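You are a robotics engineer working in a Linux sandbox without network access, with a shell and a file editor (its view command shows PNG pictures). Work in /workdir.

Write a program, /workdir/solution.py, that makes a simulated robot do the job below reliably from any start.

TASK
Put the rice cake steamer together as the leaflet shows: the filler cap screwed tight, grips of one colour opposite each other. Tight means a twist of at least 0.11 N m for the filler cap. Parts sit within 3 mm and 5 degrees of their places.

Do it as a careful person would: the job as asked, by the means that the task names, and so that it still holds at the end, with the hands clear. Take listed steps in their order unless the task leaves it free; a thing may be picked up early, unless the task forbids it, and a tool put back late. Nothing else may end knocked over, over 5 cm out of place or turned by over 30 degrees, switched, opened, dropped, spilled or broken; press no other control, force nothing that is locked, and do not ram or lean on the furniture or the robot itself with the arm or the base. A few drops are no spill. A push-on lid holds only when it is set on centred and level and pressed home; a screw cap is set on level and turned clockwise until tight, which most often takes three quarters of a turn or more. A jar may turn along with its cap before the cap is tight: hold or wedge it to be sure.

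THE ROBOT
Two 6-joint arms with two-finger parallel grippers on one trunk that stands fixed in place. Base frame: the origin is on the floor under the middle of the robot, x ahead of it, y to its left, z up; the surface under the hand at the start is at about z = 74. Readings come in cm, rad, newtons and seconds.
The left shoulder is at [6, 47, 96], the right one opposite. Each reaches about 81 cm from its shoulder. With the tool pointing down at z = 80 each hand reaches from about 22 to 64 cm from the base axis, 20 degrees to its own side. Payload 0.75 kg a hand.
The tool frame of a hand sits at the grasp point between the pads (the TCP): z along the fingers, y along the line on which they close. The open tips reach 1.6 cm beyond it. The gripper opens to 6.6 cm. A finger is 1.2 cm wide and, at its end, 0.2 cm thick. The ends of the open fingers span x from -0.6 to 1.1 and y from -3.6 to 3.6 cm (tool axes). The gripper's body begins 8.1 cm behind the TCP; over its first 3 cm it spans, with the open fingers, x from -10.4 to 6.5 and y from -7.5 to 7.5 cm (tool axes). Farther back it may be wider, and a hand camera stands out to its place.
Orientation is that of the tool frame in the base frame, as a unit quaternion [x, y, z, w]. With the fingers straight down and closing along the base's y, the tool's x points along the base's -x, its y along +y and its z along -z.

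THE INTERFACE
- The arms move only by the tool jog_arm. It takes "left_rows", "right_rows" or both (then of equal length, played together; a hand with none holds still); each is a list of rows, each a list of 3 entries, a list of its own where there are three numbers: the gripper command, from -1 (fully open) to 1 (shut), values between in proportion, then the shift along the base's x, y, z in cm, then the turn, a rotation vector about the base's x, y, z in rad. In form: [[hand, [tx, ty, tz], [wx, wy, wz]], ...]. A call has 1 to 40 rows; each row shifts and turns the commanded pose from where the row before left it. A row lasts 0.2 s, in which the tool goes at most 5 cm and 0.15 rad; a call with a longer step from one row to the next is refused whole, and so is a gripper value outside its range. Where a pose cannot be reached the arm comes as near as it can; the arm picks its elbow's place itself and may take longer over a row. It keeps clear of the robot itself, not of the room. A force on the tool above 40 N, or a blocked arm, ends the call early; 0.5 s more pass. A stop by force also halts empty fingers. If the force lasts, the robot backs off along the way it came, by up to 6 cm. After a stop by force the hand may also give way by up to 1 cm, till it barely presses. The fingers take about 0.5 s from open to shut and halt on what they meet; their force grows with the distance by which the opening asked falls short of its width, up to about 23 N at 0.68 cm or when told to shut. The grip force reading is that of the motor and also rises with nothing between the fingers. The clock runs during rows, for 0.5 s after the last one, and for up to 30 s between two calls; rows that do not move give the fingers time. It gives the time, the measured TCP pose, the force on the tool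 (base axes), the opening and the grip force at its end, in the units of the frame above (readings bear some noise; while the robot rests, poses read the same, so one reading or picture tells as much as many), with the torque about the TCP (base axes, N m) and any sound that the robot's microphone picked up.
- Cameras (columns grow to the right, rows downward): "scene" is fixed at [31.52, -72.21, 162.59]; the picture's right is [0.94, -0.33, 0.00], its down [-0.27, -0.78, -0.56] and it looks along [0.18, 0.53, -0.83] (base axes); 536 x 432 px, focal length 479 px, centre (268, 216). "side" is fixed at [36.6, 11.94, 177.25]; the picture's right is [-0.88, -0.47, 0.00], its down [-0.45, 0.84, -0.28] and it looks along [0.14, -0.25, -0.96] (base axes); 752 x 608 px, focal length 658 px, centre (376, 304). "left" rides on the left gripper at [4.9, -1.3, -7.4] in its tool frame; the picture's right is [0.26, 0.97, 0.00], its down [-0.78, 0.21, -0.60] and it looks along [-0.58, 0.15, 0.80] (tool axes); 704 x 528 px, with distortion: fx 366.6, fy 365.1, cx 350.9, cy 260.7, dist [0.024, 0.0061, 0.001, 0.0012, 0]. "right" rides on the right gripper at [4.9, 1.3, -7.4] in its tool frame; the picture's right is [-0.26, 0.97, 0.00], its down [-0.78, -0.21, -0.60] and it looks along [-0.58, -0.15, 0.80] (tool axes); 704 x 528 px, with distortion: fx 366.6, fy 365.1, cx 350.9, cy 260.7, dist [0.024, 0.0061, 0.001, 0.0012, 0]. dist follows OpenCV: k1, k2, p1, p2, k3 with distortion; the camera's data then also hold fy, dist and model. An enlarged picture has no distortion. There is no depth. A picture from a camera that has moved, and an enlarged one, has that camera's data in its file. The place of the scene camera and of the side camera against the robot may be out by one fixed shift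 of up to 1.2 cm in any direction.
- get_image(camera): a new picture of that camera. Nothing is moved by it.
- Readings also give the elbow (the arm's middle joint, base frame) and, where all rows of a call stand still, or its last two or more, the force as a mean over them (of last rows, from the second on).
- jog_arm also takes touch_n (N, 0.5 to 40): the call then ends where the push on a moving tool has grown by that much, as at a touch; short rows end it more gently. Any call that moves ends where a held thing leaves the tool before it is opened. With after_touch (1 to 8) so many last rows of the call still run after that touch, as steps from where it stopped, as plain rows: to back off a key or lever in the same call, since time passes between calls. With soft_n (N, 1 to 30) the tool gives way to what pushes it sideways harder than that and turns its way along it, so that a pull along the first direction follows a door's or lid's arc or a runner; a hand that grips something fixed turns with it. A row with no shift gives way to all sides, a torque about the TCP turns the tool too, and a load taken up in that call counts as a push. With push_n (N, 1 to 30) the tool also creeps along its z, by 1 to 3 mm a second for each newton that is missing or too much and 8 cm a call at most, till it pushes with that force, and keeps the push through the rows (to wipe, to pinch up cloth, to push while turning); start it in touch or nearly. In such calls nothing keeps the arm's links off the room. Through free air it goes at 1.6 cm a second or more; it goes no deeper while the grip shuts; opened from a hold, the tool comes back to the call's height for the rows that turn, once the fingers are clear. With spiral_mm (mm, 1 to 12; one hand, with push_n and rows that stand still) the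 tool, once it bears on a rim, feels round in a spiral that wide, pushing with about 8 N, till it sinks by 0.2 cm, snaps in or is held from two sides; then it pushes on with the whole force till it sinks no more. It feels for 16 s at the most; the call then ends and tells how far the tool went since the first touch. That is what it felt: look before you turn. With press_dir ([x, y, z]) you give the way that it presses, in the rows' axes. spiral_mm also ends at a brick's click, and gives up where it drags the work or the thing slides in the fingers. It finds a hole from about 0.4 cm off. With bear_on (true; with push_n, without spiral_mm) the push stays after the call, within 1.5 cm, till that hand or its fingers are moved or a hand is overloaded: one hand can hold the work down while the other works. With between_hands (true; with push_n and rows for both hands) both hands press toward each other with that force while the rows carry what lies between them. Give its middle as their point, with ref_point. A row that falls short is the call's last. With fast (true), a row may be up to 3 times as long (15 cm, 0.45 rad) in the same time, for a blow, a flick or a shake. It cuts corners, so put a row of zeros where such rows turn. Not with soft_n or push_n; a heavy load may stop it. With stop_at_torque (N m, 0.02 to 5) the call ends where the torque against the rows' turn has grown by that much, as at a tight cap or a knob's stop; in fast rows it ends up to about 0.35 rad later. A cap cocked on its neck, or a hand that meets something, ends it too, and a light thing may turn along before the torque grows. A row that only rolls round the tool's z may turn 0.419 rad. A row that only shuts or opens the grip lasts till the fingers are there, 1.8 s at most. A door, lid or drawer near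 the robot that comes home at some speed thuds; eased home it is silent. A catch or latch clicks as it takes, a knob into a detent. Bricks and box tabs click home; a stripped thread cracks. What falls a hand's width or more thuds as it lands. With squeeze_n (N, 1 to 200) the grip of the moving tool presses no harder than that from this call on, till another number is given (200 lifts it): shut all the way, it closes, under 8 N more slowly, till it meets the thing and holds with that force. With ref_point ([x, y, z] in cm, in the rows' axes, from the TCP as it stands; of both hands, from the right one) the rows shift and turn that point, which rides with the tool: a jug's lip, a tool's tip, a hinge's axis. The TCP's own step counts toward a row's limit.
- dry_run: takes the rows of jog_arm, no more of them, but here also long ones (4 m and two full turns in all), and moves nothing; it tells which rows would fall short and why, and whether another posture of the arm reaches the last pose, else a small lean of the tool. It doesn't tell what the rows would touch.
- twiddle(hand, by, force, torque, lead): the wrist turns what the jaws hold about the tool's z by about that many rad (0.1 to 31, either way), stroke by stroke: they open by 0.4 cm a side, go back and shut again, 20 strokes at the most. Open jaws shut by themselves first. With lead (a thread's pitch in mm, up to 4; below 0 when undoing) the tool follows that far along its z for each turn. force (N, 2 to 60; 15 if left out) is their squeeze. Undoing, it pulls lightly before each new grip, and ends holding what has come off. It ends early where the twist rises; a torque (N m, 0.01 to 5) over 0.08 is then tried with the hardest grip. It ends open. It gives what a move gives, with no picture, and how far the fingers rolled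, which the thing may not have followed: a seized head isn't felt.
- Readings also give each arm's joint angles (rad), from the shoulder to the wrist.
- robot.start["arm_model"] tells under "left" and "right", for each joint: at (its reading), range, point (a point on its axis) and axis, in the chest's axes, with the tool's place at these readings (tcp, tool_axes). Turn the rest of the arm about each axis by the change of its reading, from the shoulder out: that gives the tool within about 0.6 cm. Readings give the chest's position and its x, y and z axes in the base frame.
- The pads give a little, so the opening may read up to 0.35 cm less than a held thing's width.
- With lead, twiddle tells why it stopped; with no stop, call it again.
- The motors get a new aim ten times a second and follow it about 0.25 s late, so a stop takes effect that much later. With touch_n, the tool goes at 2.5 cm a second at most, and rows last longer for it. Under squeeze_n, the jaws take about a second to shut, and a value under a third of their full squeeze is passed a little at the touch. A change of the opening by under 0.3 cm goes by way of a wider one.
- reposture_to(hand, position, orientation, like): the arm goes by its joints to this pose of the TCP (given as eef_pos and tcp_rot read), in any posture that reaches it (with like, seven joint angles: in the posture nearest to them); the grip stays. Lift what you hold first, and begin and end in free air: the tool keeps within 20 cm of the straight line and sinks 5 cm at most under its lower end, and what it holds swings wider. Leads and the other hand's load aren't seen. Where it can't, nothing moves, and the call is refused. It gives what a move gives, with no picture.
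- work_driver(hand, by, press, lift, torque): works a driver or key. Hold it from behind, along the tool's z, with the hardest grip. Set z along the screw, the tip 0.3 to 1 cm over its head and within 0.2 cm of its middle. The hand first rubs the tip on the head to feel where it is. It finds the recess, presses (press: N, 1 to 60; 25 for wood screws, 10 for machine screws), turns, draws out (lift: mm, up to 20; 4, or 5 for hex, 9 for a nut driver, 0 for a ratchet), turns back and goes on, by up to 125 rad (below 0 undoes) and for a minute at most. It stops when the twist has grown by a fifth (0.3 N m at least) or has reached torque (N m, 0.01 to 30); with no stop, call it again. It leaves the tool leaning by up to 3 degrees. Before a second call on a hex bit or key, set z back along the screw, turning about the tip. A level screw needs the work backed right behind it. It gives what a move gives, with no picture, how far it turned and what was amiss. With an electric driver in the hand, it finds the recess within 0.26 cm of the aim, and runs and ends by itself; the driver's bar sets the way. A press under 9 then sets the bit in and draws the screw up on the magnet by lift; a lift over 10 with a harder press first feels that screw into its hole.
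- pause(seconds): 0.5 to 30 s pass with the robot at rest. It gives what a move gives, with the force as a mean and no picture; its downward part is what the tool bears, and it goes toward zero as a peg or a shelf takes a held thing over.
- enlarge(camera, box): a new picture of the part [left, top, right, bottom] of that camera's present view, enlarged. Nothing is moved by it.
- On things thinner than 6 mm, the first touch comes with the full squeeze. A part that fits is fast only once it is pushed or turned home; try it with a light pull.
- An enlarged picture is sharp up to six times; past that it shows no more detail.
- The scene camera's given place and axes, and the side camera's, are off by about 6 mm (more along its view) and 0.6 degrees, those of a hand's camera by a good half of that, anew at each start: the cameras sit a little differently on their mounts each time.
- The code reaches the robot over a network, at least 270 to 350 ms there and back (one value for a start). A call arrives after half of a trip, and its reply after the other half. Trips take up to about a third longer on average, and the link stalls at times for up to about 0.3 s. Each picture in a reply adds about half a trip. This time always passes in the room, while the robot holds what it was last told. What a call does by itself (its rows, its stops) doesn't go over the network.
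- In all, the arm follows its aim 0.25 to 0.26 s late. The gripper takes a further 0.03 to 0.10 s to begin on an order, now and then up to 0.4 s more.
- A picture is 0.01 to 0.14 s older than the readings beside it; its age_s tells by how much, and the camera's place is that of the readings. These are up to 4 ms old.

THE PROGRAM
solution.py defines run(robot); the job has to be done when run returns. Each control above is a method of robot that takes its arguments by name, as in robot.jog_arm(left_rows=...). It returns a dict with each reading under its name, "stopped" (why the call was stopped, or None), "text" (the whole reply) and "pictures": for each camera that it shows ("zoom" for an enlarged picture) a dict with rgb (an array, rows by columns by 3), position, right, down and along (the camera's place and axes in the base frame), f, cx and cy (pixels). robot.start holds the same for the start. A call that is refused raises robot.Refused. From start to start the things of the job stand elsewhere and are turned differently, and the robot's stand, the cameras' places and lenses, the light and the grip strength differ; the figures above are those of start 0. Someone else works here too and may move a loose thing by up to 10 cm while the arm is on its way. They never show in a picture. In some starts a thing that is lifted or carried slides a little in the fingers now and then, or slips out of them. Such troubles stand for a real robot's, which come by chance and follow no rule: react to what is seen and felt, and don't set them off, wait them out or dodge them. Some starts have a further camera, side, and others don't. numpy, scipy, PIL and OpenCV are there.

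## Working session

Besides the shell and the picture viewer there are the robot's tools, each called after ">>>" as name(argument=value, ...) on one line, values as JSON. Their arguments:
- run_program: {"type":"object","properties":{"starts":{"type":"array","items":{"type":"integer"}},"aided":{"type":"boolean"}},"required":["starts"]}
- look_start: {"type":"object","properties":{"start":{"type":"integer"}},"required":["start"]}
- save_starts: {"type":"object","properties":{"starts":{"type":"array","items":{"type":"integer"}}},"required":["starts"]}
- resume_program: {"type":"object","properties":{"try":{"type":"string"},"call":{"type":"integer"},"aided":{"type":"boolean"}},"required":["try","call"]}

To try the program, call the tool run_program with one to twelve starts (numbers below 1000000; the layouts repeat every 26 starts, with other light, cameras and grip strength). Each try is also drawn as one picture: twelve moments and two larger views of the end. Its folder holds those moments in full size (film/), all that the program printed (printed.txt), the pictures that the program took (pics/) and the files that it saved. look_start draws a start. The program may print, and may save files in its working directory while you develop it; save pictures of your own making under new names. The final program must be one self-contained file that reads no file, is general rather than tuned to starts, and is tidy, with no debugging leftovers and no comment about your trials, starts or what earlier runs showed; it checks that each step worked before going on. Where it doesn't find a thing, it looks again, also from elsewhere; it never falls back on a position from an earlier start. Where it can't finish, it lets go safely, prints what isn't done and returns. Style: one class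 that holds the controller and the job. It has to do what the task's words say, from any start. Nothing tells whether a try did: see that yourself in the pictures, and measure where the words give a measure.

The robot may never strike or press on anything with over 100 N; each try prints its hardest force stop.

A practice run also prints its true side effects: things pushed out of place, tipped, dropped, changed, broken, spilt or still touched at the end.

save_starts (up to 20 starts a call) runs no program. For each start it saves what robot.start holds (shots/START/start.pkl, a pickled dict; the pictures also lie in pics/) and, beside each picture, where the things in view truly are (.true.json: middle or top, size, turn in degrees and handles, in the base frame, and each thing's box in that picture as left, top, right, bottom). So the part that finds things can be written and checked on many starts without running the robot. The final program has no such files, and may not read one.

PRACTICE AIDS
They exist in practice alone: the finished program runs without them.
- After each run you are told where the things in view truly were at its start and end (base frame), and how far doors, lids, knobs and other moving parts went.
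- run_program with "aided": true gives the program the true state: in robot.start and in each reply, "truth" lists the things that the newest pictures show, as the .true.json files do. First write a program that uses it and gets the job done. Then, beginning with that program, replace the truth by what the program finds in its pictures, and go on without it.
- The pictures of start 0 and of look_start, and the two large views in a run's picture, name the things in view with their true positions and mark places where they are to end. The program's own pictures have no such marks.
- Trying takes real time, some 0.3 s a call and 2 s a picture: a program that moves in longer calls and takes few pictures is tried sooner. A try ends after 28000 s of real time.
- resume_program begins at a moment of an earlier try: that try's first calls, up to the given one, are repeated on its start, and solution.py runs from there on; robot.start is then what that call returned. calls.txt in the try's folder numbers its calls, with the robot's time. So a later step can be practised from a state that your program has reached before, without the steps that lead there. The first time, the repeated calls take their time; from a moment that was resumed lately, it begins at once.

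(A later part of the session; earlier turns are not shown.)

>>> run_program(starts=[1006,1007,1008,1009,1010,1011,1012,1013,1014,1015,1016,1017])

```text
start 1006: the program ran to its end; ended at 1828 s after 844 calls; force stops 0; side effects: none; picture: runs/032_start1006/film.png
truly, at the start (base frame, cm): steamer pot middle [59.9, 19.8, 78.2], turned -92.0 degrees; splash guard middle [68.8, -15.7, 75.3], turned -114.0 degrees; steamer lid middle [55.4, 41.3, 76.9], turned -179.0 degrees; rubber seal middle [34.3, 23.3, 74.6], turned -54.0 degrees; bamboo tube middle [41.5, -2.9, 81.2], turned -82.0 degrees; woven grip middle [70.2, 38.7, 76.7], turned 87.0 degrees; rubber seal middle [45.3, 20.8, 74.6], turned -64.0 degrees; bamboo tube middle [42.4, -8.9, 81.2], turned -82.0 degrees; woven grip middle [37.1, 56.1, 76.7], turned -57.0 degrees; rubber seal middle [37.8, 14.8, 74.6], turned 11.0 degrees; bamboo tube middle [43.3, -14.8, 81.2], turned -82.0 degrees; woven grip middle [49.4, 57.5, 76.7], turned -88.0 degrees; rubber seal middle [42.0, 4.6, 74.6], turned -86.0 degrees; bamboo tube middle [44.1, -20.7, 81.2], turned -82.0 degrees; woven grip middle [34.8, 67.1, 76.7], turned 0.0 degrees; filler cap middle [33.5, -18.8, 74.9], turned 133.0 degrees
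truly, at the end (base frame, cm): steamer pot middle [53.0, -37.5, 78.2], turned -94.0 degrees; splash guard middle [53.1, -37.5, 79.9], turned -176.0 degrees; steamer lid middle [53.1, -37.5, 84.4], turned 136.0 degrees; rubber seal middle [53.3, -43.3, 83.5], turned 149.0 degrees; bamboo tube middle [47.4, -37.6, 90.1], turned -122.0 degrees; woven grip middle [58.9, -37.3, 86.8], turned 61.0 degrees; rubber seal middle [47.4, -37.6, 83.5], turned -159.0 degrees; bamboo tube middle [53.3, -43.4, 90.1], turned -122.0 degrees; woven grip middle [53.0, -31.7, 86.8], turned 173.0 degrees; rubber seal middle [53.1, -31.7, 83.5], turned -29.0 degrees; bamboo tube middle [53.0, -31.7, 90.1], turned -105.0 degrees; woven grip middle [47.3, -37.7, 86.8], turned 148.0 degrees; rubber seal middle [59.0, -37.4, 83.5], turned -59.0 degrees; bamboo tube middle [58.9, -37.4, 90.1], turned -99.0 degrees; woven grip middle [53.3, -43.4, 86.8], turned -148.0 degrees; filler cap middle [53.1, -37.5, 84.5], turned -151.0 degrees
The steamer is put together.

start 1007: the program ran to its end; ended at 1455 s after 715 calls; force stops 0; side effects: none; picture: runs/032_start1007/film.png
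truly, at the start (base frame, cm): steamer pot middle [65.5, -14.8, 78.2], turned -17.0 degrees; splash guard middle [61.2, -42.9, 75.3], turned -93.0 degrees; steamer lid middle [66.0, 11.4, 76.9], turned -73.0 degrees; rubber seal middle [43.0, 9.2, 74.6], turned 60.0 degrees; bamboo tube middle [43.9, -34.7, 81.2], turned -90.0 degrees; woven grip middle [42.1, -7.1, 76.7], turned -15.0 degrees; rubber seal middle [49.4, -6.0, 74.6], turned 164.0 degrees; bamboo tube middle [43.8, -40.7, 81.2], turned -90.0 degrees; woven grip middle [60.5, 34.1, 76.7], turned -46.0 degrees; rubber seal middle [46.6, 2.3, 74.6], turned 165.0 degrees; bamboo tube middle [43.8, -46.7, 81.2], turned -90.0 degrees; woven grip middle [47.2, 16.0, 76.7], turned 27.0 degrees; rubber seal middle [42.3, -16.4, 74.6], turned 49.0 degrees; bamboo tube middle [43.8, -52.7, 81.2], turned -90.0 degrees; woven grip middle [42.0, 22.3, 76.7], turned 89.0 degrees; filler cap middle [47.9, -23.6, 74.9], turned 30.0 degrees
truly, at the end (base frame, cm): steamer pot middle [59.5, -42.0, 78.2], turned -14.0 degrees; splash guard middle [59.5, -41.9, 79.9], turned -71.0 degrees; steamer lid middle [59.6, -41.9, 84.4], turned -151.0 degrees; rubber seal middle [55.4, -40.1, 86.4], turned 71.0 degrees; bamboo tube middle [43.9, -34.7, 81.2], turned -90.0 degrees; woven grip middle [39.5, -25.2, 76.7], turned -33.0 degrees; rubber seal middle [58.0, -47.5, 83.5], turned -153.0 degrees; bamboo tube middle [43.8, -40.7, 81.2], turned -90.0 degrees; woven grip middle [60.5, 34.1, 76.7], turned -46.0 degrees; rubber seal middle [61.2, -36.3, 83.5], turned 153.0 degrees; bamboo tube middle [43.8, -46.7, 81.2], turned -90.0 degrees; woven grip middle [47.2, 16.0, 76.7], turned 27.0 degrees; rubber seal middle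 [65.2, -43.5, 83.5], turned 14.0 degrees; bamboo tube middle [43.8, -52.7, 81.2], turned -90.0 degrees; woven grip middle [42.0, 22.3, 76.7], turned 89.0 degrees; filler cap middle [59.6, -41.9, 84.5], turned 132.0 degrees
Setback: the seal does not go in
Setback: the seal does not sit in its place
Setback: the seal is not where it was
Setback: the seal is not where it was
Setback: the seal is not where it was
Setback: the seal is not where it was
Setback: the seal is not where it was
Setback: the seal is not where it was
Setback: the seal is not where it was
Setback: the seal is not where it was
Not done: seal, tube, tube, tube, tube, grip, grip, grip, grip

start 1008: the program ran to its end; ended at 1650 s after 800 calls; force stops 0; side effects: none; picture: runs/032_start1008/film.png
truly, at the start (base frame, cm): steamer pot middle [62.0, -14.6, 78.2], turned -178.0 degrees; splash guard middle [59.3, -49.5, 75.3], turned -178.0 degrees; steamer lid middle [70.2, 16.0, 76.9], turned -176.0 degrees; rubber seal middle [39.5, 11.9, 74.6], turned -20.0 degrees; bamboo tube middle [37.4, -40.9, 81.2], turned -86.0 degrees; woven grip middle [43.6, 26.7, 76.7], turned 51.0 degrees; rubber seal middle [46.9, -13.6, 74.6], turned 66.0 degrees; bamboo tube middle [37.8, -46.9, 81.2], turned -86.0 degrees; woven grip middle [47.5, 0.9, 76.7], turned 153.0 degrees; rubber seal middle [48.4, -29.3, 74.6], turned 175.0 degrees; bamboo tube middle [38.2, -52.9, 81.2], turned -86.0 degrees; woven grip middle [39.8, 19.2, 76.7], turned 162.0 degrees; rubber seal middle [46.1, -22.0, 74.6], turned -101.0 degrees; bamboo tube middle [38.7, -58.9, 81.2], turned -86.0 degrees; woven grip middle [48.5, 36.5, 76.7], turned 154.0 degrees; filler cap middle [66.1, -33.0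, 74.9], turned -116.0 degrees
truly, at the end (base frame, cm): steamer pot middle [53.6, -33.1, 78.2], turned -178.0 degrees; splash guard middle [53.5, -33.2, 79.9], turned -159.0 degrees; steamer lid middle [53.6, -33.1, 84.4], turned 101.0 degrees; rubber seal middle [50.5, -37.9, 83.5], turned -44.0 degrees; bamboo tube middle [56.8, -28.2, 90.1], turned -81.0 degrees; woven grip middle [48.9, -29.9, 86.8], turned 17.0 degrees; rubber seal middle [48.8, -29.9, 83.5], turned 1.0 degrees; bamboo tube middle [58.5, -36.3, 90.1], turned -60.0 degrees; woven grip middle [56.9, -28.2, 86.8], turned 78.0 degrees; rubber seal middle [56.9, -28.3, 83.5], turned 174.0 degrees; bamboo tube middle [48.9, -29.9, 90.1], turned -43.0 degrees; woven grip middle [58.5, -36.3, 86.8], turned 125.0 degrees; rubber seal middle [58.5, -36.3, 83.5], turned -73.0 degrees; bamboo tube middle [50.4, -38.0, 90.1], turned -59.0 degrees; woven grip middle [50.4, -37.9, 86.8], turned 80.0 degrees; filler cap middle [53.6, -33.1, 84.5], turned 18.0 degrees
The steamer is put together.

start 1009: the program ran to its end; ended at 2298 s after 1064 calls; force stops 3, the hardest at 40 N; side effects: none; picture: runs/032_start1009/film.png
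truly, at the start (base frame, cm): steamer pot middle [59.9, 5.6, 78.2], turned -89.0 degrees; splash guard middle [68.9, -20.2, 75.3], turned -8.0 degrees; steamer lid middle [65.2, 40.4, 76.9], turned -105.0 degrees; rubber seal middle [54.7, 22.2, 74.6], turned -109.0 degrees; bamboo tube middle [49.9, -14.6, 81.2], turned -99.0 degrees; woven grip middle [75.2, 22.4, 76.7], turned -117.0 degrees; rubber seal middle [39.4, -21.7, 74.6], turned -18.0 degrees; bamboo tube middle [49.0, -20.5, 81.2], turned -99.0 degrees; woven grip middle [39.1, 54.2, 76.7], turned 35.0 degrees; rubber seal middle [45.1, 29.6, 74.6], turned 49.0 degrees; bamboo tube middle [48.0, -26.4, 81.2], turned -99.0 degrees; woven grip middle [45.9, 47.0, 76.7], turned 27.0 degrees; rubber seal middle [45.6, 4.5, 74.6], turned 158.0 degrees; bamboo tube middle [47.1, -32.4, 81.2], turned -99.0 degrees; woven grip middle [45.9, 37.0, 76.7], turned -92.0 degrees; filler cap middle [46.4, -4.1, 74.9], turned 80.0 degrees
truly, at the end (base frame, cm): steamer pot middle [57.5, -50.3, 78.2], turned -84.0 degrees; splash guard middle [57.4, -50.3, 79.9], turned 25.0 degrees; steamer lid middle [57.4, -50.2, 84.4], turned 35.0 degrees; rubber seal middle [56.4, -56.0, 83.5], turned 99.0 degrees; bamboo tube middle [51.7, -49.2, 90.1], turned -139.0 degrees; woven grip middle [63.0, -51.2, 86.8], turned 172.0 degrees; rubber seal middle [63.2, -51.3, 83.5], turned -85.0 degrees; bamboo tube middle [56.4, -56.0, 90.1], turned -141.0 degrees; woven grip middle [56.4, -56.0, 86.8], turned -97.0 degrees; rubber seal middle [51.8, -49.2, 83.5], turned -2.0 degrees; bamboo tube middle [58.4, -44.5, 90.1], turned -122.0 degrees; woven grip middle [51.6, -49.2, 86.8], turned -83.0 degrees; rubber seal middle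 [58.5, -44.5, 83.5], turned 164.0 degrees; bamboo tube middle [63.1, -51.3, 90.1], turned -125.0 degrees; woven grip middle [58.4, -44.5, 86.8], turned 127.0 degrees; filler cap middle [57.4, -50.2, 84.5], turned 157.0 degrees
Setback: the lid has left the fingers
Setback: the lid is not where it was
Setback: the right arm was stopped: stopped in row 3 (right hand): the force on the tool passed its limit at 40 N (the readings are from after the stop); the commanded pose is now the measured one
Setback: the right arm was stopped: stopped in row 3 (right hand): the force on the tool passed its limit at 40 N (the readings are from after the stop); the commanded pose is now the measured one
Setback: the right arm was stopped: stopped in row 3 (right hand): the force on the tool passed its limit at 40 N (the readings are from after the stop); the commanded pose is now the measured one
The steamer is put together.

start 1010: the program ran to its end; ended at 1714 s after 817 calls; force stops 0; side effects: none; picture: runs/032_start1010/film.png
truly, at the start (base frame, cm): steamer pot middle [64.3, -15.5, 78.2], turned -90.0 degrees; splash guard middle [66.8, -37.6, 75.3], turned -175.0 degrees; steamer lid middle [66.3, 7.9, 76.9], turned 75.0 degrees; rubber seal middle [38.6, 11.7, 74.6], turned -101.0 degrees; bamboo tube middle [45.6, -36.3, 81.2], turned -100.0 degrees; woven grip middle [49.1, 10.8, 76.7], turned -134.0 degrees; rubber seal middle [40.1, -19.3, 74.6], turned 103.0 degrees; bamboo tube middle [44.5, -42.2, 81.2], turned -100.0 degrees; woven grip middle [42.7, 27.7, 76.7], turned 103.0 degrees; rubber seal middle [45.7, -9.5, 74.6], turned -74.0 degrees; bamboo tube middle [43.5, -48.1, 81.2], turned -100.0 degrees; woven grip middle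 [46.8, 20.6, 76.7], turned 170.0 degrees; rubber seal middle [38.7, 0.4, 74.6], turned 155.0 degrees; bamboo tube middle [42.5, -54.0, 81.2], turned -100.0 degrees; woven grip middle [46.8, 3.0, 76.7], turned -89.0 degrees; filler cap middle [50.3, -21.1, 74.9], turned 88.0 degrees
truly, at the end (base frame, cm): steamer pot middle [57.9, -61.7, 78.2], turned -93.0 degrees; splash guard middle [57.8, -61.7, 79.9], turned 168.0 degrees; steamer lid middle [58.0, -61.7, 84.4], turned 10.0 degrees; rubber seal middle [53.2, -58.4, 83.5], turned -177.0 degrees; bamboo tube middle [53.2, -58.3, 90.1], turned -120.0 degrees; woven grip middle [61.4, -56.9, 86.8], turned 90.0 degrees; rubber seal middle [61.2, -56.9, 83.5], turned 88.0 degrees; bamboo tube middle [54.7, -66.5, 90.1], turned -135.0 degrees; woven grip middle [53.2, -58.3, 86.8], turned 9.0 degrees; rubber seal middle [62.7, -65.0, 83.5], turned -137.0 degrees; bamboo tube middle [61.3, -56.9, 90.1], turned -118.0 degrees; woven grip middle [54.7, -66.4, 86.8], turned 121.0 degrees; bamboo tube middle [62.7, -65.0, 90.1], turned -103.0 degrees; woven grip middle [62.7, -65.0, 86.8], turned -156.0 degrees; filler cap middle [58.0, -61.7, 84.5], turned -177.0 degrees; peg board middle [44.0, -45.2, 75.8], turned -100.0 degrees
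Setback: the grip is not where it was
The steamer is put together.

start 1011: the program ran to its end; ended at 1639 s after 786 calls; force stops 0; side effects: none; picture: runs/032_start1011/film.png
truly, at the start (base frame, cm): steamer pot middle [68.5, -18.4, 78.2], turned 172.0 degrees; splash guard middle [70.0, -45.1, 75.3], turned -180.0 degrees; steamer lid middle [67.8, 14.0, 76.9], turned -86.0 degrees; rubber seal middle [49.2, 6.8, 74.6], turned 57.0 degrees; bamboo tube middle [49.0, -35.1, 81.2], turned -87.0 degrees; woven grip middle [46.3, 20.5, 76.7], turned -15.0 degrees; rubber seal middle [44.7, -15.3, 74.6], turned 135.0 degrees; bamboo tube middle [49.4, -41.1, 81.2], turned -87.0 degrees; woven grip middle [53.6, 39.6, 76.7], turned 153.0 degrees; rubber seal middle [47.8, -5.0, 74.6], turned -81.0 degrees; bamboo tube middle [49.8, -47.1, 81.2], turned -87.0 degrees; woven grip middle [54.4, 29.0, 76.7], turned -15.0 degrees; rubber seal middle [52.7, -14.7, 74.6], turned 79.0 degrees; bamboo tube middle [50.1, -53.1, 81.2], turned -87.0 degrees; woven grip middle [77.7, 35.8, 76.7], turned -134.0 degrees; filler cap middle [51.3, -25.3, 74.9], turned -92.0 degrees
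truly, at the end (base frame, cm): steamer pot middle [49.1, -67.1, 78.2], turned 160.0 degrees; splash guard middle [49.0, -67.2, 79.9], turned -170.0 degrees; steamer lid middle [49.1, -67.2, 84.4], turned 176.0 degrees; rubber seal middle [44.8, -71.1, 83.5], turned 10.0 degrees; bamboo tube middle [45.3, -62.9, 90.1], turned -123.0 degrees; woven grip middle [52.8, -71.7, 86.8], turned -55.0 degrees; rubber seal middle [53.5, -63.5, 83.5], turned 124.0 degrees; bamboo tube middle [44.7, -71.0, 90.1], turned -152.0 degrees; woven grip middle [53.4, -63.4, 86.8], turned 19.0 degrees; rubber seal middle [52.9, -71.7, 83.5], turned -156.0 degrees; bamboo tube middle [53.4, -63.4, 90.1], turned -149.0 degrees; woven grip middle [45.4, -62.8, 86.8], turned -121.0 degrees; rubber seal middle [45.4, -62.9, 83.5], turned 11.0 degrees; bamboo tube middle [52.9, -71.6, 90.1], turned -71.0 degrees; woven grip middle [44.6, -71.1, 86.8], turned 87.0 degrees; filler cap middle [49.1, -67.2, 84.5], turned -11.0 degrees
The steamer is put together.

start 1012: the program ran to its end; ended at 1697 s after 825 calls; force stops 0; side effects: none; picture: runs/032_start1012/film.png
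truly, at the start (base frame, cm): steamer pot middle [56.4, -2.6, 78.2], turned -77.0 degrees; splash guard middle [57.0, -27.8, 75.3], turned -6.0 degrees; steamer lid middle [62.1, 39.1, 76.9], turned -116.0 degrees; rubber seal middle [33.4, 42.3, 74.6], turned 86.0 degrees; bamboo tube middle [35.8, -24.6, 81.2], turned -99.0 degrees; woven grip middle [40.0, 16.2, 76.7], turned -56.0 degrees; rubber seal middle [38.1, 22.3, 74.6], turned 93.0 degrees; bamboo tube middle [34.9, -30.6, 81.2], turned -99.0 degrees; woven grip middle [41.1, 52.5, 76.7], turned -145.0 degrees; rubber seal middle [39.1, -13.5, 74.6], turned -32.0 degrees; bamboo tube middle [33.9, -36.5, 81.2], turned -99.0 degrees; woven grip middle [49.2, 17.5, 76.7], turned -152.0 degrees; rubber seal middle [36.8, 8.2, 74.6], turned -86.0 degrees; bamboo tube middle [33.0, -42.4, 81.2], turned -99.0 degrees; woven grip middle [61.1, 13.8, 76.7], turned 134.0 degrees; filler cap middle [30.0, -9.8, 74.9], turned 58.0 degrees
truly, at the end (base frame, cm): steamer pot middle [51.4, -31.2, 78.2], turned -74.0 degrees; splash guard middle [51.4, -31.3, 79.9], turned 18.0 degrees; steamer lid middle [51.5, -31.2, 84.4], turned 94.0 degrees; rubber seal middle [47.7, -35.6, 83.5], turned 3.0 degrees; bamboo tube middle [55.9, -35.1, 90.1], turned -121.0 degrees; woven grip middle [55.9, -35.2, 86.8], turned -86.0 degrees; rubber seal middle [47.2, -27.4, 83.5], turned -19.0 degrees; bamboo tube middle [55.3, -26.8, 90.1], turned -116.0 degrees; woven grip middle [47.7, -35.5, 86.8], turned 105.0 degrees; rubber seal middle [55.3, -26.9, 83.5], turned -48.0 degrees; bamboo tube middle [47.1, -27.4, 90.1], turned -110.0 degrees; woven grip middle [47.0, -27.4, 86.8], turned 159.0 degrees; rubber seal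 middle [55.9, -35.0, 83.5], turned -158.0 degrees; bamboo tube middle [47.7, -35.6, 90.1], turned -92.0 degrees; woven grip middle [55.2, -26.8, 86.8], turned 18.0 degrees; filler cap middle [51.5, -31.2, 84.5], turned 146.0 degrees
Setback: the grip is not where it was
The steamer is put together.

start 1013: the program ran to its end; ended at 1762 s after 829 calls; force stops 0; side effects: none; picture: runs/032_start1013/film.png
truly, at the start (base frame, cm): steamer pot middle [60.5, -15.9, 78.2], turned -73.0 degrees; splash guard middle [63.0, -44.9, 75.3], turned 93.0 degrees; steamer lid middle [61.3, 16.0, 76.9], turned -89.0 degrees; rubber seal middle [42.8, 13.6, 74.6], turned -86.0 degrees; bamboo tube middle [45.3, -36.2, 81.2], turned -82.0 degrees; woven grip middle [42.2, -14.9, 76.7], turned -53.0 degrees; rubber seal middle [38.5, -7.1, 74.6], turned -84.0 degrees; bamboo tube middle [46.2, -42.2, 81.2], turned -82.0 degrees; woven grip middle [46.7, 23.9, 76.7], turned 177.0 degrees; rubber seal middle [35.1, -23.0, 74.6], turned -163.0 degrees; bamboo tube middle [47.0, -48.1, 81.2], turned -82.0 degrees; woven grip middle [36.8, 21.6, 76.7], turned 114.0 degrees; rubber seal middle [42.6, 1.6, 74.6], turned 108.0 degrees; bamboo tube middle [47.8, -54.0, 81.2], turned -82.0 degrees; woven grip middle [64.4, 31.5, 76.7], turned -103.0 degrees; filler cap middle [44.2, -24.4, 74.9], turned 169.0 degrees
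truly, at the end (base frame, cm): steamer pot middle [47.8, -71.8, 78.2], turned -83.0 degrees; splash guard middle [47.8, -71.8, 79.9], turned 82.0 degrees; steamer lid middle [47.8, -71.9, 84.4], turned 129.0 degrees; rubber seal middle [42.1, -71.2, 83.5], turned 177.0 degrees; bamboo tube middle [42.1, -71.2, 90.1], turned -133.0 degrees; woven grip middle [53.7, -72.6, 86.8], turned 180.0 degrees; rubber seal middle [47.2, -77.6, 83.5], turned 141.0 degrees; bamboo tube middle [48.5, -66.1, 90.1], turned -112.0 degrees; woven grip middle [47.2, -77.7, 86.8], turned 78.0 degrees; rubber seal middle [53.6, -72.5, 83.5], turned 135.0 degrees; bamboo tube middle [47.1, -77.6, 90.1], turned -81.0 degrees; woven grip middle [42.1, -71.2, 86.8], turned 16.0 degrees; rubber seal middle [48.5, -66.1, 83.5], turned -29.0 degrees; bamboo tube middle [53.6, -72.5, 90.1], turned -102.0 degrees; woven grip middle [48.4, -66.1, 86.8], turned 166.0 degrees; filler cap middle [47.8, -71.9, 84.5], turned -128.0 degrees
The steamer is put together.

start 1014: the program ran to its end; ended at 1745 s after 834 calls; force stops 0; side effects: none; picture: runs/032_start1014/film.png
truly, at the start (base frame, cm): steamer pot middle [65.7, -18.4, 78.2], turned 173.0 degrees; splash guard middle [75.0, -48.0, 75.3], turned 144.0 degrees; steamer lid middle [67.1, 6.5, 76.9], turned 4.0 degrees; rubber seal middle [41.0, -22.0, 74.6], turned -89.0 degrees; bamboo tube middle [44.5, -37.6, 81.2], turned -80.0 degrees; woven grip middle [44.6, -28.4, 76.7], turned -86.0 degrees; rubber seal middle [44.0, 9.9, 74.6], turned -147.0 degrees; bamboo tube middle [45.5, -43.5, 81.2], turned -80.0 degrees; woven grip middle [50.4, -1.0, 76.7], turned -93.0 degrees; rubber seal middle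 [43.5, -1.0, 74.6], turned 78.0 degrees; bamboo tube middle [46.5, -49.4, 81.2], turned -80.0 degrees; woven grip middle [55.2, 22.4, 76.7], turned 52.0 degrees; rubber seal middle [50.8, -24.0, 74.6], turned 10.0 degrees; bamboo tube middle [47.5, -55.3, 81.2], turned -80.0 degrees; woven grip middle [42.2, 21.7, 76.7], turned -77.0 degrees; filler cap middle [43.6, -13.8, 74.9], turned 135.0 degrees
truly, at the end (base frame, cm): steamer pot middle [51.9, -69.4, 78.2], turned 176.0 degrees; splash guard middle [52.0, -69.3, 79.9], turned 172.0 degrees; steamer lid middle [52.0, -69.4, 84.4], turned -90.0 degrees; rubber seal middle [56.2, -73.6, 83.5], turned -130.0 degrees; bamboo tube middle [48.0, -65.3, 90.1], turned -118.0 degrees; woven grip middle [55.9, -65.4, 86.8], turned -155.0 degrees; rubber seal middle [47.9, -65.4, 83.5], turned 135.0 degrees; bamboo tube middle [47.9, -73.5, 90.1], turned -79.0 degrees; woven grip middle [56.2, -73.5, 86.8], turned 163.0 degrees; rubber seal middle [48.0, -73.5, 83.5], turned 53.0 degrees; bamboo tube middle [56.0, -65.3, 90.1], turned -98.0 degrees; woven grip middle [47.8, -73.5, 86.8], turned -75.0 degrees; rubber seal middle [56.1, -65.3, 83.5], turned 1.0 degrees; bamboo tube middle [56.2, -73.5, 90.1], turned -67.0 degrees; woven grip middle [48.0, -65.3, 86.8], turned -174.0 degrees; filler cap middle [52.0, -69.4, 84.5], turned -164.0 degrees
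Setback: the seal does not go in
The steamer is put together.

start 1015: the program ran to its end; ended at 1776 s after 833 calls; force stops 0; side effects: none; picture: runs/032_start1015/film.png
truly, at the start (base frame, cm): steamer pot middle [59.8, -20.3, 78.2], turned 86.0 degrees; splash guard middle [65.3, -52.3, 75.3], turned -170.0 degrees; steamer lid middle [65.8, 7.8, 76.9], turned -102.0 degrees; rubber seal middle [46.5, 1.6, 74.6], turned -143.0 degrees; bamboo tube middle [44.9, -37.5, 81.2], turned -92.0 degrees; woven grip middle [48.4, -5.6, 76.7], turned -150.0 degrees; rubber seal middle [48.9, 12.7, 74.6], turned -169.0 degrees; bamboo tube middle [44.7, -43.5, 81.2], turned -92.0 degrees; woven grip middle [61.4, 32.0, 76.7], turned 86.0 degrees; rubber seal middle [43.9, -16.4, 74.6], turned 146.0 degrees; bamboo tube middle [44.4, -49.5, 81.2], turned -92.0 degrees; woven grip middle [48.0, 35.1, 76.7], turned 115.0 degrees; rubber seal middle [40.6, -6.1, 74.6], turned 130.0 degrees; bamboo tube middle [44.2, -55.4, 81.2], turned -92.0 degrees; woven grip middle [43.2, 11.8, 76.7], turned -90.0 degrees; filler cap middle [44.2, -27.4, 74.9], turned 95.0 degrees
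truly, at the end (base frame, cm): steamer pot middle [58.1, -29.6, 78.2], turned 88.0 degrees; splash guard middle [58.0, -29.6, 79.9], turned -141.0 degrees; steamer lid middle [58.2, -29.7, 84.4], turned -96.0 degrees; rubber seal middle [54.5, -25.2, 83.5], turned 155.0 degrees; bamboo tube middle [62.7, -26.0, 90.1], turned -75.0 degrees; woven grip middle [62.7, -26.0, 86.8], turned -175.0 degrees; rubber seal middle [53.7, -33.3, 83.5], turned 111.0 degrees; bamboo tube middle [61.9, -34.2, 90.1], turned -86.0 degrees; woven grip middle [54.6, -25.2, 86.8], turned -18.0 degrees; rubber seal middle [61.8, -34.1, 83.5], turned 83.0 degrees; bamboo tube middle [54.5, -25.1, 90.1], turned -65.0 degrees; woven grip middle [53.6, -33.4, 86.8], turned 37.0 degrees; rubber seal middle [62.6, -25.9, 83.5], turned 63.0 degrees; bamboo tube middle [53.7, -33.3, 90.1], turned -60.0 degrees; woven grip middle [61.9, -34.2, 86.8], turned -137.0 degrees; filler cap middle [58.2, -29.7, 84.5], turned -83.0 degrees
The steamer is put together.

start 1016: the program ran to its end; ended at 1534 s after 730 calls; force stops 0; side effects: none; picture: runs/032_start1016/film.png
truly, at the start (base frame, cm): steamer pot middle [59.1, -7.8, 78.2], turned -106.0 degrees; splash guard middle [71.3, -43.0, 75.3], turned -82.0 degrees; steamer lid middle [58.0, 16.8, 76.9], turned 85.0 degrees; rubber seal middle [42.7, -10.2, 74.6], turned -65.0 degrees; bamboo tube middle [42.7, -37.7, 81.2], turned -81.0 degrees; woven grip middle [35.5, 8.4, 76.7], turned -65.0 degrees; rubber seal middle [37.2, 17.9, 74.6], turned 43.0 degrees; bamboo tube middle [43.6, -43.7, 81.2], turned -81.0 degrees; woven grip middle [52.5, 47.2, 76.7], turned 110.0 degrees; rubber seal middle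 [37.0, -18.1, 74.6], turned -145.0 degrees; bamboo tube middle [44.5, -49.6, 81.2], turned -81.0 degrees; woven grip middle [46.6, 34.2, 76.7], turned -126.0 degrees; rubber seal middle [58.2, -27.8, 74.6], turned 1.0 degrees; bamboo tube middle [45.4, -55.5, 81.2], turned -81.0 degrees; woven grip middle [38.3, -0.1, 76.7], turned 154.0 degrees; filler cap middle [32.9, -34.4, 74.9], turned -14.0 degrees
truly, at the end (base frame, cm): steamer pot middle [55.3, -28.4, 78.2], turned -108.0 degrees; splash guard middle [55.4, -28.4, 79.9], turned -66.0 degrees; steamer lid middle [55.3, -28.5, 84.4], turned 45.0 degrees; rubber seal middle [55.4, -34.3, 83.5], turned -36.0 degrees; bamboo tube middle [61.1, -28.5, 90.1], turned -83.0 degrees; woven grip middle [55.4, -22.7, 86.8], turned -148.0 degrees; rubber seal middle [49.6, -28.5, 83.5], turned -44.0 degrees; bamboo tube middle [55.4, -22.7, 90.1], turned -39.0 degrees; woven grip middle [49.6, -28.4, 86.8], turned -2.0 degrees; rubber seal middle [61.1, -28.5, 83.5], turned -172.0 degrees; bamboo tube middle [55.4, -34.3, 90.1], turned -36.0 degrees; woven grip middle [55.4, -34.4, 86.8], turned 138.0 degrees; rubber seal middle [55.3, -22.7, 83.5], turned 45.0 degrees; bamboo tube middle [49.6, -28.5, 90.1], turned -52.0 degrees; woven grip middle [61.1, -28.5, 86.8], turned 119.0 degrees; filler cap middle [55.3, -28.5, 84.5], turned 115.0 degrees
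The steamer is put together.

start 1017: the program ran to its end; ended at 1626 s after 761 calls; force stops 0; side effects: none; picture: runs/032_start1017/film.png
truly, at the start (base frame, cm): steamer pot middle [58.1, -0.9, 78.2], turned 116.0 degrees; splash guard middle [54.9, -33.3, 75.3], turned 5.0 degrees; steamer lid middle [65.4, 39.4, 76.9], turned 76.0 degrees; rubber seal middle [34.3, -17.8, 74.6], turned 74.0 degrees; bamboo tube middle [38.9, -28.5, 81.2], turned -95.0 degrees; woven grip middle [34.9, 3.9, 76.7], turned 154.0 degrees; rubber seal middle [65.7, -19.2, 74.6], turned 79.0 degrees; bamboo tube middle [38.4, -34.5, 81.2], turned -95.0 degrees; woven grip middle [37.8, 11.9, 76.7], turned -122.0 degrees; rubber seal middle [47.1, -18.4, 74.6], turned 175.0 degrees; bamboo tube middle [37.8, -40.5, 81.2], turned -95.0 degrees; woven grip middle [48.7, 47.4, 76.7], turned -26.0 degrees; rubber seal middle [44.7, 27.4, 74.6], turned 112.0 degrees; bamboo tube middle [37.3, -46.4, 81.2], turned -95.0 degrees; woven grip middle [45.5, 20.8, 76.7], turned 41.0 degrees; filler cap middle [39.8, -3.2, 74.9], turned -36.0 degrees
truly, at the end (base frame, cm): steamer pot middle [56.1, -36.8, 78.2], turned 104.0 degrees; splash guard middle [56.2, -36.9, 79.9], turned 19.0 degrees; steamer lid middle [56.1, -36.9, 84.4], turned -8.0 degrees; rubber seal middle [60.8, -33.5, 83.5], turned 44.0 degrees; bamboo tube middle [52.6, -32.3, 90.1], turned -111.0 degrees; woven grip middle [60.8, -33.5, 86.8], turned 131.0 degrees; rubber seal middle [52.6, -32.3, 83.5], turned 37.0 degrees; bamboo tube middle [60.8, -33.5, 90.1], turned -123.0 degrees; woven grip middle [59.7, -41.6, 86.8], turned -108.0 degrees; rubber seal middle [59.6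, -41.6, 83.5], turned 107.0 degrees; bamboo tube middle [59.6, -41.6, 90.1], turned -95.0 degrees; woven grip middle [51.4, -40.5, 86.8], turned -117.0 degrees; rubber seal middle [51.5, -40.4, 83.5], turned 46.0 degrees; bamboo tube middle [51.4, -40.5, 90.1], turned -98.0 degrees; woven grip middle [52.5, -32.4, 86.8], turned -2.0 degrees; filler cap middle [56.1, -36.9, 84.5], turned 77.0 degrees
The steamer is put together.
```

```bash
cd /workdir && cmp solution.py final_v2.py && echo same && ls runs/032_start1007 runs/032_start1007/film && cat runs/032_start1007/printed.txt && ls runs/032_start1007/pics | tail -70 | tr '\n' ' ' && tail -130 runs/032_start1007/calls.txt | tr '\n' ';' | cut -c1-4000
```

```text
same
runs/032_start1007:
calls.txt
film
film.png
pics
printed.txt
solution.py

runs/032_start1007/film:
00_0s.png
01_41s.png
02_109s.png
03_159s.png
04_268s.png
05_374s.png
06_470s.png
07_651s.png
08_893s.png
09_1105s.png
10_1292s.png
11_1455s.png
Setback: the seal does not go in
Setback: the seal does not sit in its place
Setback: the seal is not where it was
Setback: the seal is not where it was
Setback: the seal is not where it was
Setback: the seal is not where it was
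Setback: the seal is not where it was
Setback: the seal is not where it was
Setback: the seal is not where it was
Setback: the seal is not where it was
Not done: seal, tube, tube, tube, tube, grip, grip, grip, grip
688_right.json 688_right.png 690_right.json 690_right.png 692_right.json 692_right.png 696_right.json 696_right.png 698_right.json 698_right.png 700_right.json 700_right.png 702_right.json 702_right.png 704_right.json 704_right.png 706_right.json 706_right.png 708_right.json 708_right.png 710_right.json 710_right.png 714_right.json 714_right.png 716_right.json 716_right.png 719_right.json 719_right.png 721_right.json 721_right.png 723_right.json 723_right.png 725_right.json 725_right.png 727_right.json 727_right.png 729_right.json 729_right.png 733_right.json 733_right.png 735_right.json 735_right.png 737_right.json 737_right.png 739_right.json 739_right.png 741_right.json 741_right.png 743_right.json 743_right.png 745_right.json 745_right.png 747_right.json 747_right.png 751_right.json 751_right.png 753_right.json 753_right.png 755_right.json 755_right.png 757_right.json 757_right.png 759_right.json 759_right.png 762_right.json 762_right.png 764_right.json 764_right.png 766_right.json 766_right.png 586 1224.4 s jog_arm;587 1226.7 s jog_arm;588 1227.7 s jog_arm;589 1228.1 s get_image;590 1230.3 s jog_arm;591 1230.7 s get_image;592 1233.3 s jog_arm;593 1233.6 s get_image;594 1238.4 s jog_arm;595 1238.8 s get_image;596 1243.0 s jog_arm;597 1243.3 s get_image;598 1246.3 s jog_arm;599 1246.6 s get_image;600 1250.2 s jog_arm;601 1250.5 s get_image;602 1256.1 s jog_arm;603 1256.4 s get_image;604 1257.8 s jog_arm;605 1260.0 s jog_arm;606 1261.1 s jog_arm;607 1261.5 s get_image;608 1263.9 s jog_arm;609 1264.2 s get_image;610 1266.9 s jog_arm;611 1267.3 s get_image;612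 1270.8 s jog_arm;613 1271.2 s get_image;614 1274.3 s jog_arm;615 1274.6 s get_image;616 1277.5 s jog_arm;617 1277.7 s get_image;618 1281.4 s jog_arm;619 1281.8 s get_image;620 1288.3 s jog_arm;621 1288.7 s get_image;622 1290.0 s jog_arm;623 1292.5 s jog_arm;624 1293.6 s jog_arm;625 1294.0 s get_image;626 1296.4 s jog_arm;627 1296.8 s get_image;628 1299.6 s jog_arm;629 1299.9 s get_image;630 1303.6 s jog_arm;631 1304.0 s get_image;632 1307.5 s jog_arm;633 1307.9 s get_image;634 1310.8 s jog_arm;635 1311.1 s get_image;636 1315.1 s jog_arm;637 1315.4 s get_image;638 1321.4 s jog_arm;639 1321.8 s get_image;640 1323.2 s jog_arm;641 1325.4 s jog_arm;642 1326.5 s jog_arm;643 1326.9 s get_image;644 1329.2 s jog_arm;645 1329.5 s get_image;646 1332.4 s jog_arm;647 1332.7 s get_image;648 1336.2 s jog_arm;649 1336.5 s get_image;650 1339.7 s jog_arm;651 1340.1 s get_image;652 1342.8 s jog_arm;653 1343.3 s get_image;654 1347.0 s jog_arm;655 1347.3 s get_image;656 1352.5 s jog_arm;657 1352.8 s get_image;658 1354.2 s jog_arm;659 1356.5 s jog_arm;660 1357.5 s jog_arm;661 1358.0 s get_image;662 1360.2 s jog_arm;663 1360.6 s get_image;664 1363.2 s jog_arm;665 1363.6 s get_image;666 1366.9 s jog_arm;667 1367.3 s get_image;668 1370.7 s jog_arm;669 1371.1 s get_image;670 1373.9 s jog_arm;671 1374.3 s get_image;672 1377.9 s jog_arm;673 1378.3 s get_image;674 1383.4 s jog_arm;675 1383.7 s get_image;676 1385.1 s jog_arm;677 1387.3 s jog_arm;678 1388.5 s jog_arm;679 1388.8 s get_image;680 1391.1 s jog_arm;681 1391.4 s get_image;682 1394.2 s jog_arm;683 1394.5 s get_image;684 1398.0 s jog_arm;685 1398.3 s get_image;686 1401.4 s jog_arm;687 1401.7 s get_image;688 1404.5 s jog_arm;689 1404.9 s get_image;690 1408.5 s jog_arm;691 1408.9 s get_image;692 1414.7 s jog_arm;693 1415.0 s get_image;694 1416.4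 s jog_arm;695 1418.6 s jog_arm;696 1419.6 s jog_arm;697 1420.0 s get_image;698 1422.3 s jog_arm;699 1422.7 s get_image;700 1425.2 s jog_arm;701 1425.5 s get_image;702 1428.8 s jog_arm;703 1429.2 s get_image;704 1432.2 s jog_arm;705 1432.6 s get_image;706 1435.4 s jog_arm;707 1435.7 s get_image;708 1439.3 s jog_arm;709 1439.7 s get_image;710 1446.7 s jog_arm;711 1447.0 s get_image;712 1448.4 s jog_arm;713 1450.6 s jog_arm;714 1451.8 s jog_arm;715 1454.9 s jog_arm;
```

View /workdir/runs/032_start1007/film.png

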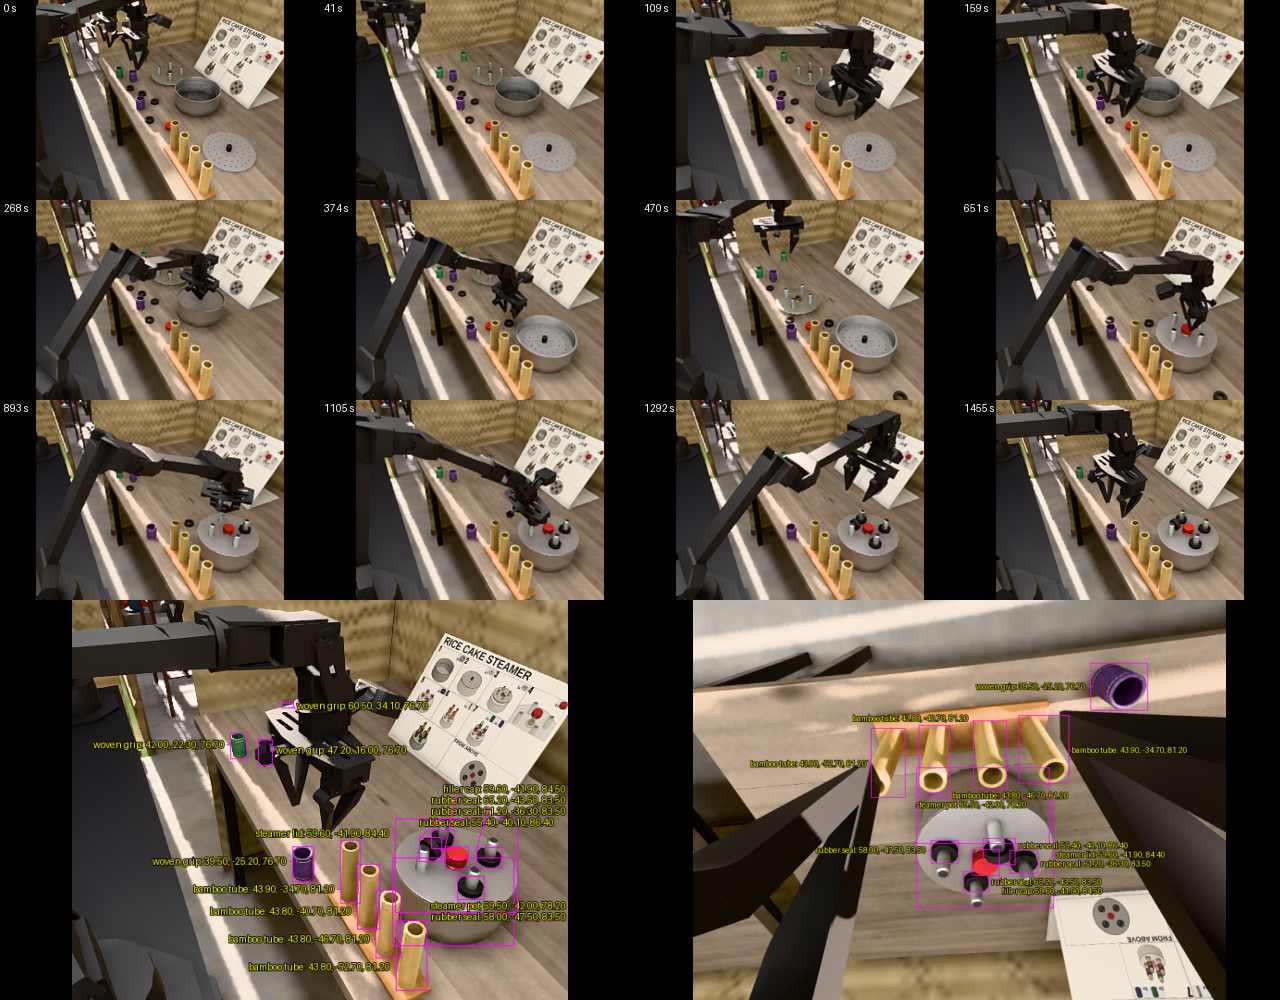

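```bash
cd /workdir && awk '$2>1000 && $2<1240' runs/032_start1007/calls.txt | awk '{printf "%s:%s:%s ", $1,$2,substr($4,1,3)}'; echo; ls runs/032_start1007/pics/*.png | xargs -n1 basename | tr '\n' ' ' | cut -c1-3000; cat runs/032_start1007/pics/600_right.json 2>/dev/null; cat mont.py
```

```text
476:1002.1:jog 477:1003.3:jog 478:1003.7:get 479:1006.6:jog 480:1007.0:get 481:1010.1:jog 482:1010.4:get 483:1012.9:jog 484:1013.2:get 485:1015.1:jog 486:1016.6:jog 487:1018.0:jog 488:1019.5:jog 489:1021.2:jog 490:1023.3:jog 491:1023.6:get 492:1030.0:jog 493:1030.3:get 494:1032.8:jog 495:1034.3:jog 496:1034.7:get 497:1036.3:jog 498:1037.8:jog 499:1039.3:jog 500:1040.7:jog 501:1049.6:jog 502:1053.6:jog 503:1054.0:get 504:1056.6:jog 505:1058.1:jog 506:1059.6:jog 507:1060.7:jog 508:1061.9:jog 509:1064.4:jog 510:1065.7:jog 511:1066.0:get 512:1069.8:jog 513:1070.3:get 514:1075.8:jog 515:1076.2:get 516:1078.8:jog 517:1079.2:get 518:1080.9:jog 519:1082.4:jog 520:1083.9:jog 521:1085.6:jog 522:1087.8:jog 523:1088.1:get 524:1096.4:jog 525:1096.7:get 526:1098.4:jog 527:1100.2:jog 528:1100.6:get 529:1102.3:jog 530:1103.8:jog 531:1105.2:jog 532:1106.7:jog 533:1115.5:jog 534:1119.6:jog 535:1128.1:jog 536:1128.5:get 537:1131.0:jog 538:1132.3:jog 539:1132.7:get 540:1134.8:jog 541:1136.6:jog 542:1136.9:get 543:1138.7:jog 544:1140.2:jog 545:1141.7:jog 546:1143.1:jog 547:1144.6:jog 548:1146.2:jog 549:1147.6:jog 550:1149.1:jog 551:1150.6:jog 552:1159.4:jog 553:1164.7:jog 554:1165.1:get 555:1168.0:jog 556:1169.4:jog 557:1170.5:jog 558:1171.8:jog 559:1173.9:jog 560:1175.2:jog 561:1175.6:get 562:1178.3:jog 563:1178.6:get 564:1181.4:jog 565:1181.8:get 566:1186.5:jog 567:1186.9:get 568:1188.5:jog 569:1190.8:jog 570:1192.0:jog 571:1192.3:get 572:1196.4:jog 573:1196.7:get 574:1199.4:jog 575:1199.7:get 576:1204.4:jog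 577:1204.8:get 578:1209.2:jog 579:1209.5:get 580:1212.3:jog 581:1212.7:get 582:1216.4:jog 583:1216.7:get 584:1222.8:jog 585:1223.1:get 586:1224.4:jog 587:1226.7:jog 588:1227.7:jog 589:1228.1:get 590:1230.3:jog 591:1230.7:get 592:1233.3:jog 593:1233.6:get 594:1238.4:jog 595:1238.8:get 
000_left.png 000_right.png 000_scene.png 000_side.png 004_left.png 006_left.png 009_left.png 011_left.png 014_left.png 016_left.png 019_left.png 021_left.png 024_left.png 028_right.png 030_right.png 033_right.png 035_right.png 038_right.png 040_right.png 043_right.png 045_right.png 048_right.png 050_right.png 053_right.png 056_right.png 058_right.png 061_right.png 063_right.png 066_right.png 068_right.png 071_right.png 075_left.png 077_left.png 080_left.png 082_left.png 084_left.png 087_left.png 089_left.png 093_right.png 101_right.png 103_right.png 106_right.png 108_right.png 113_right.png 116_right.png 119_right.png 129_right.png 137_right.png 140_right.png 142_right.png 150_right.png 152_right.png 154_right.png 161_right.png 163_right.png 172_right.png 174_right.png 176_right.png 185_right.png 187_right.png 197_right.png 199_right.png 201_right.png 207_right.png 211_right.png 220_right.png 224_left.png 226_left.png 234_left.png 236_left.png 246_left.png 249_right.png 252_right.png 254_right.png 256_right.png 258_right.png 260_right.png 269_right.png 272_right.png 275_right.png 285_right.png 291_right.png 293_right.png 296_right.png 298_right.png 304_right.png 306_right.png 309_right.png 324_right.png 336_right.png 347_right.png 361_right.png 375_right.png 377_right.png 379_right.png 381_right.png 387_right.png 390_right.png 393_right.png 408_right.png 418_right.png 420_right.png 422_right.png 424_right.png 430_right.png 432_right.png 435_right.png 450_right.png 453_right.png 456_right.png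 459_right.png 462_right.png 469_right.png 473_right.png 481_right.png 485_right.png 487_right.png 495_right.png 497_right.png 500_right.png 518_right.png 526_right.png 528_right.png 530_right.png 532_right.png 539_right.png 541_right.png 544_right.png 552_right.png 560_right.png 562_right.png 564_right.png 566_right.png 572_right.png 574_right.png 577_right.png 586_right.png 589_right.png 592_right.png 605_right.png 612_right.png 614_right.png 616_right.png 618_right.png 622_right.png 624_right.png 626_right.png 628_right.png 630_right.png 632_right.png 634_right.png 636_right.png 641_right.png 643_right.png 645_right.png 647_right.png 649_right.png 651_right.png 653_right.png 655_right.png 659_right.png 661_right.png 663_right.png 665_right.png 667_right.png 669_right.png 671_right.png 673_right.png 678_right.png 680_right.png 682_right.png 684_right.png 686_right.png 688_right.png 690_right.png 692_right.png 696_right.png 698_right.png 700_right.png 702_right.png 704_right.png 706_right.png 708_right.png 710_right.png 714_right.png 716_right.png 719_right.png 721_right.png 723_right.png 725_right.png 727_right.png 729_right.png 733_right.png 735_right.png 737_right.png 739_right.png 741_right.png 743_right.png 745_right.png 747_right.png 751_right.png 753_right.png 755_right.png 757_right.png 759_right.png 762_right.png 764_right.png 766_right.png 
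import sys
from PIL import Image, ImageDraw
def mont(files,out,cols=3,w=None,label=True):
    ims=[Image.open(f).convert('RGB') for f in files]
    if w is None: w=ims[0].size[0]
    ims=[i.resize((w,int(i.size[1]*w/i.size[0])),Image.LANCZOS) for i in ims]
    h=max(i.size[1] for i in ims)
    rows=(len(ims)+cols-1)//cols
    M=Image.new('RGB',(w*cols,h*rows))
    for k,i in enumerate(ims):
        if label: ImageDraw.Draw(i).text((3,3),'/'.join(files[k].split('/')[-3:]),fill=(255,255,0))
        M.paste(i,((k%cols)*w,(k//cols)*h))
    M.save(out)
if __name__=='__main__':
    mont(sys.argv[4:],sys.argv[1],int(sys.argv[2]),int(sys.argv[3]))
```

```bash
cd /workdir && python - <<'E'
import glob
calls=[l.split() for l in open('runs/032_start1007/calls.txt')]
g=[c for c in calls if c[-1]=='get_image']
p=sorted(f for f in glob.glob('runs/032_start1007/pics/*.png') if '/000_' not in f)
print(len(g),len(p))
print([(c[0],f.split('/')[-1][:3]) for c,f in zip(g,p) if 505<int(c[0])<606])
E
P=runs/032_start1007/pics; python mont.py tmp/m1.png 3 600 $P/{566,572,574,577,586,589,592,605,612}_right.png;  python mont.py tmp/m2.png 3 600 $P/{614,616,618,622,624,626,628,634,636}_right.png
```

```text
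204 204
[('511', '560'), ('513', '562'), ('515', '564'), ('517', '566'), ('523', '572'), ('525', '574'), ('528', '577'), ('536', '586'), ('539', '589'), ('542', '592'), ('554', '605'), ('561', '612'), ('563', '614'), ('565', '616'), ('567', '618'), ('571', '622'), ('573', '624'), ('575', '626'), ('577', '628'), ('579', '630'), ('581', '632'), ('583', '634'), ('585', '636'), ('589', '641'), ('591', '643'), ('593', '645'), ('595', '647'), ('597', '649'), ('599', '651'), ('601', '653'), ('603', '655')]
```

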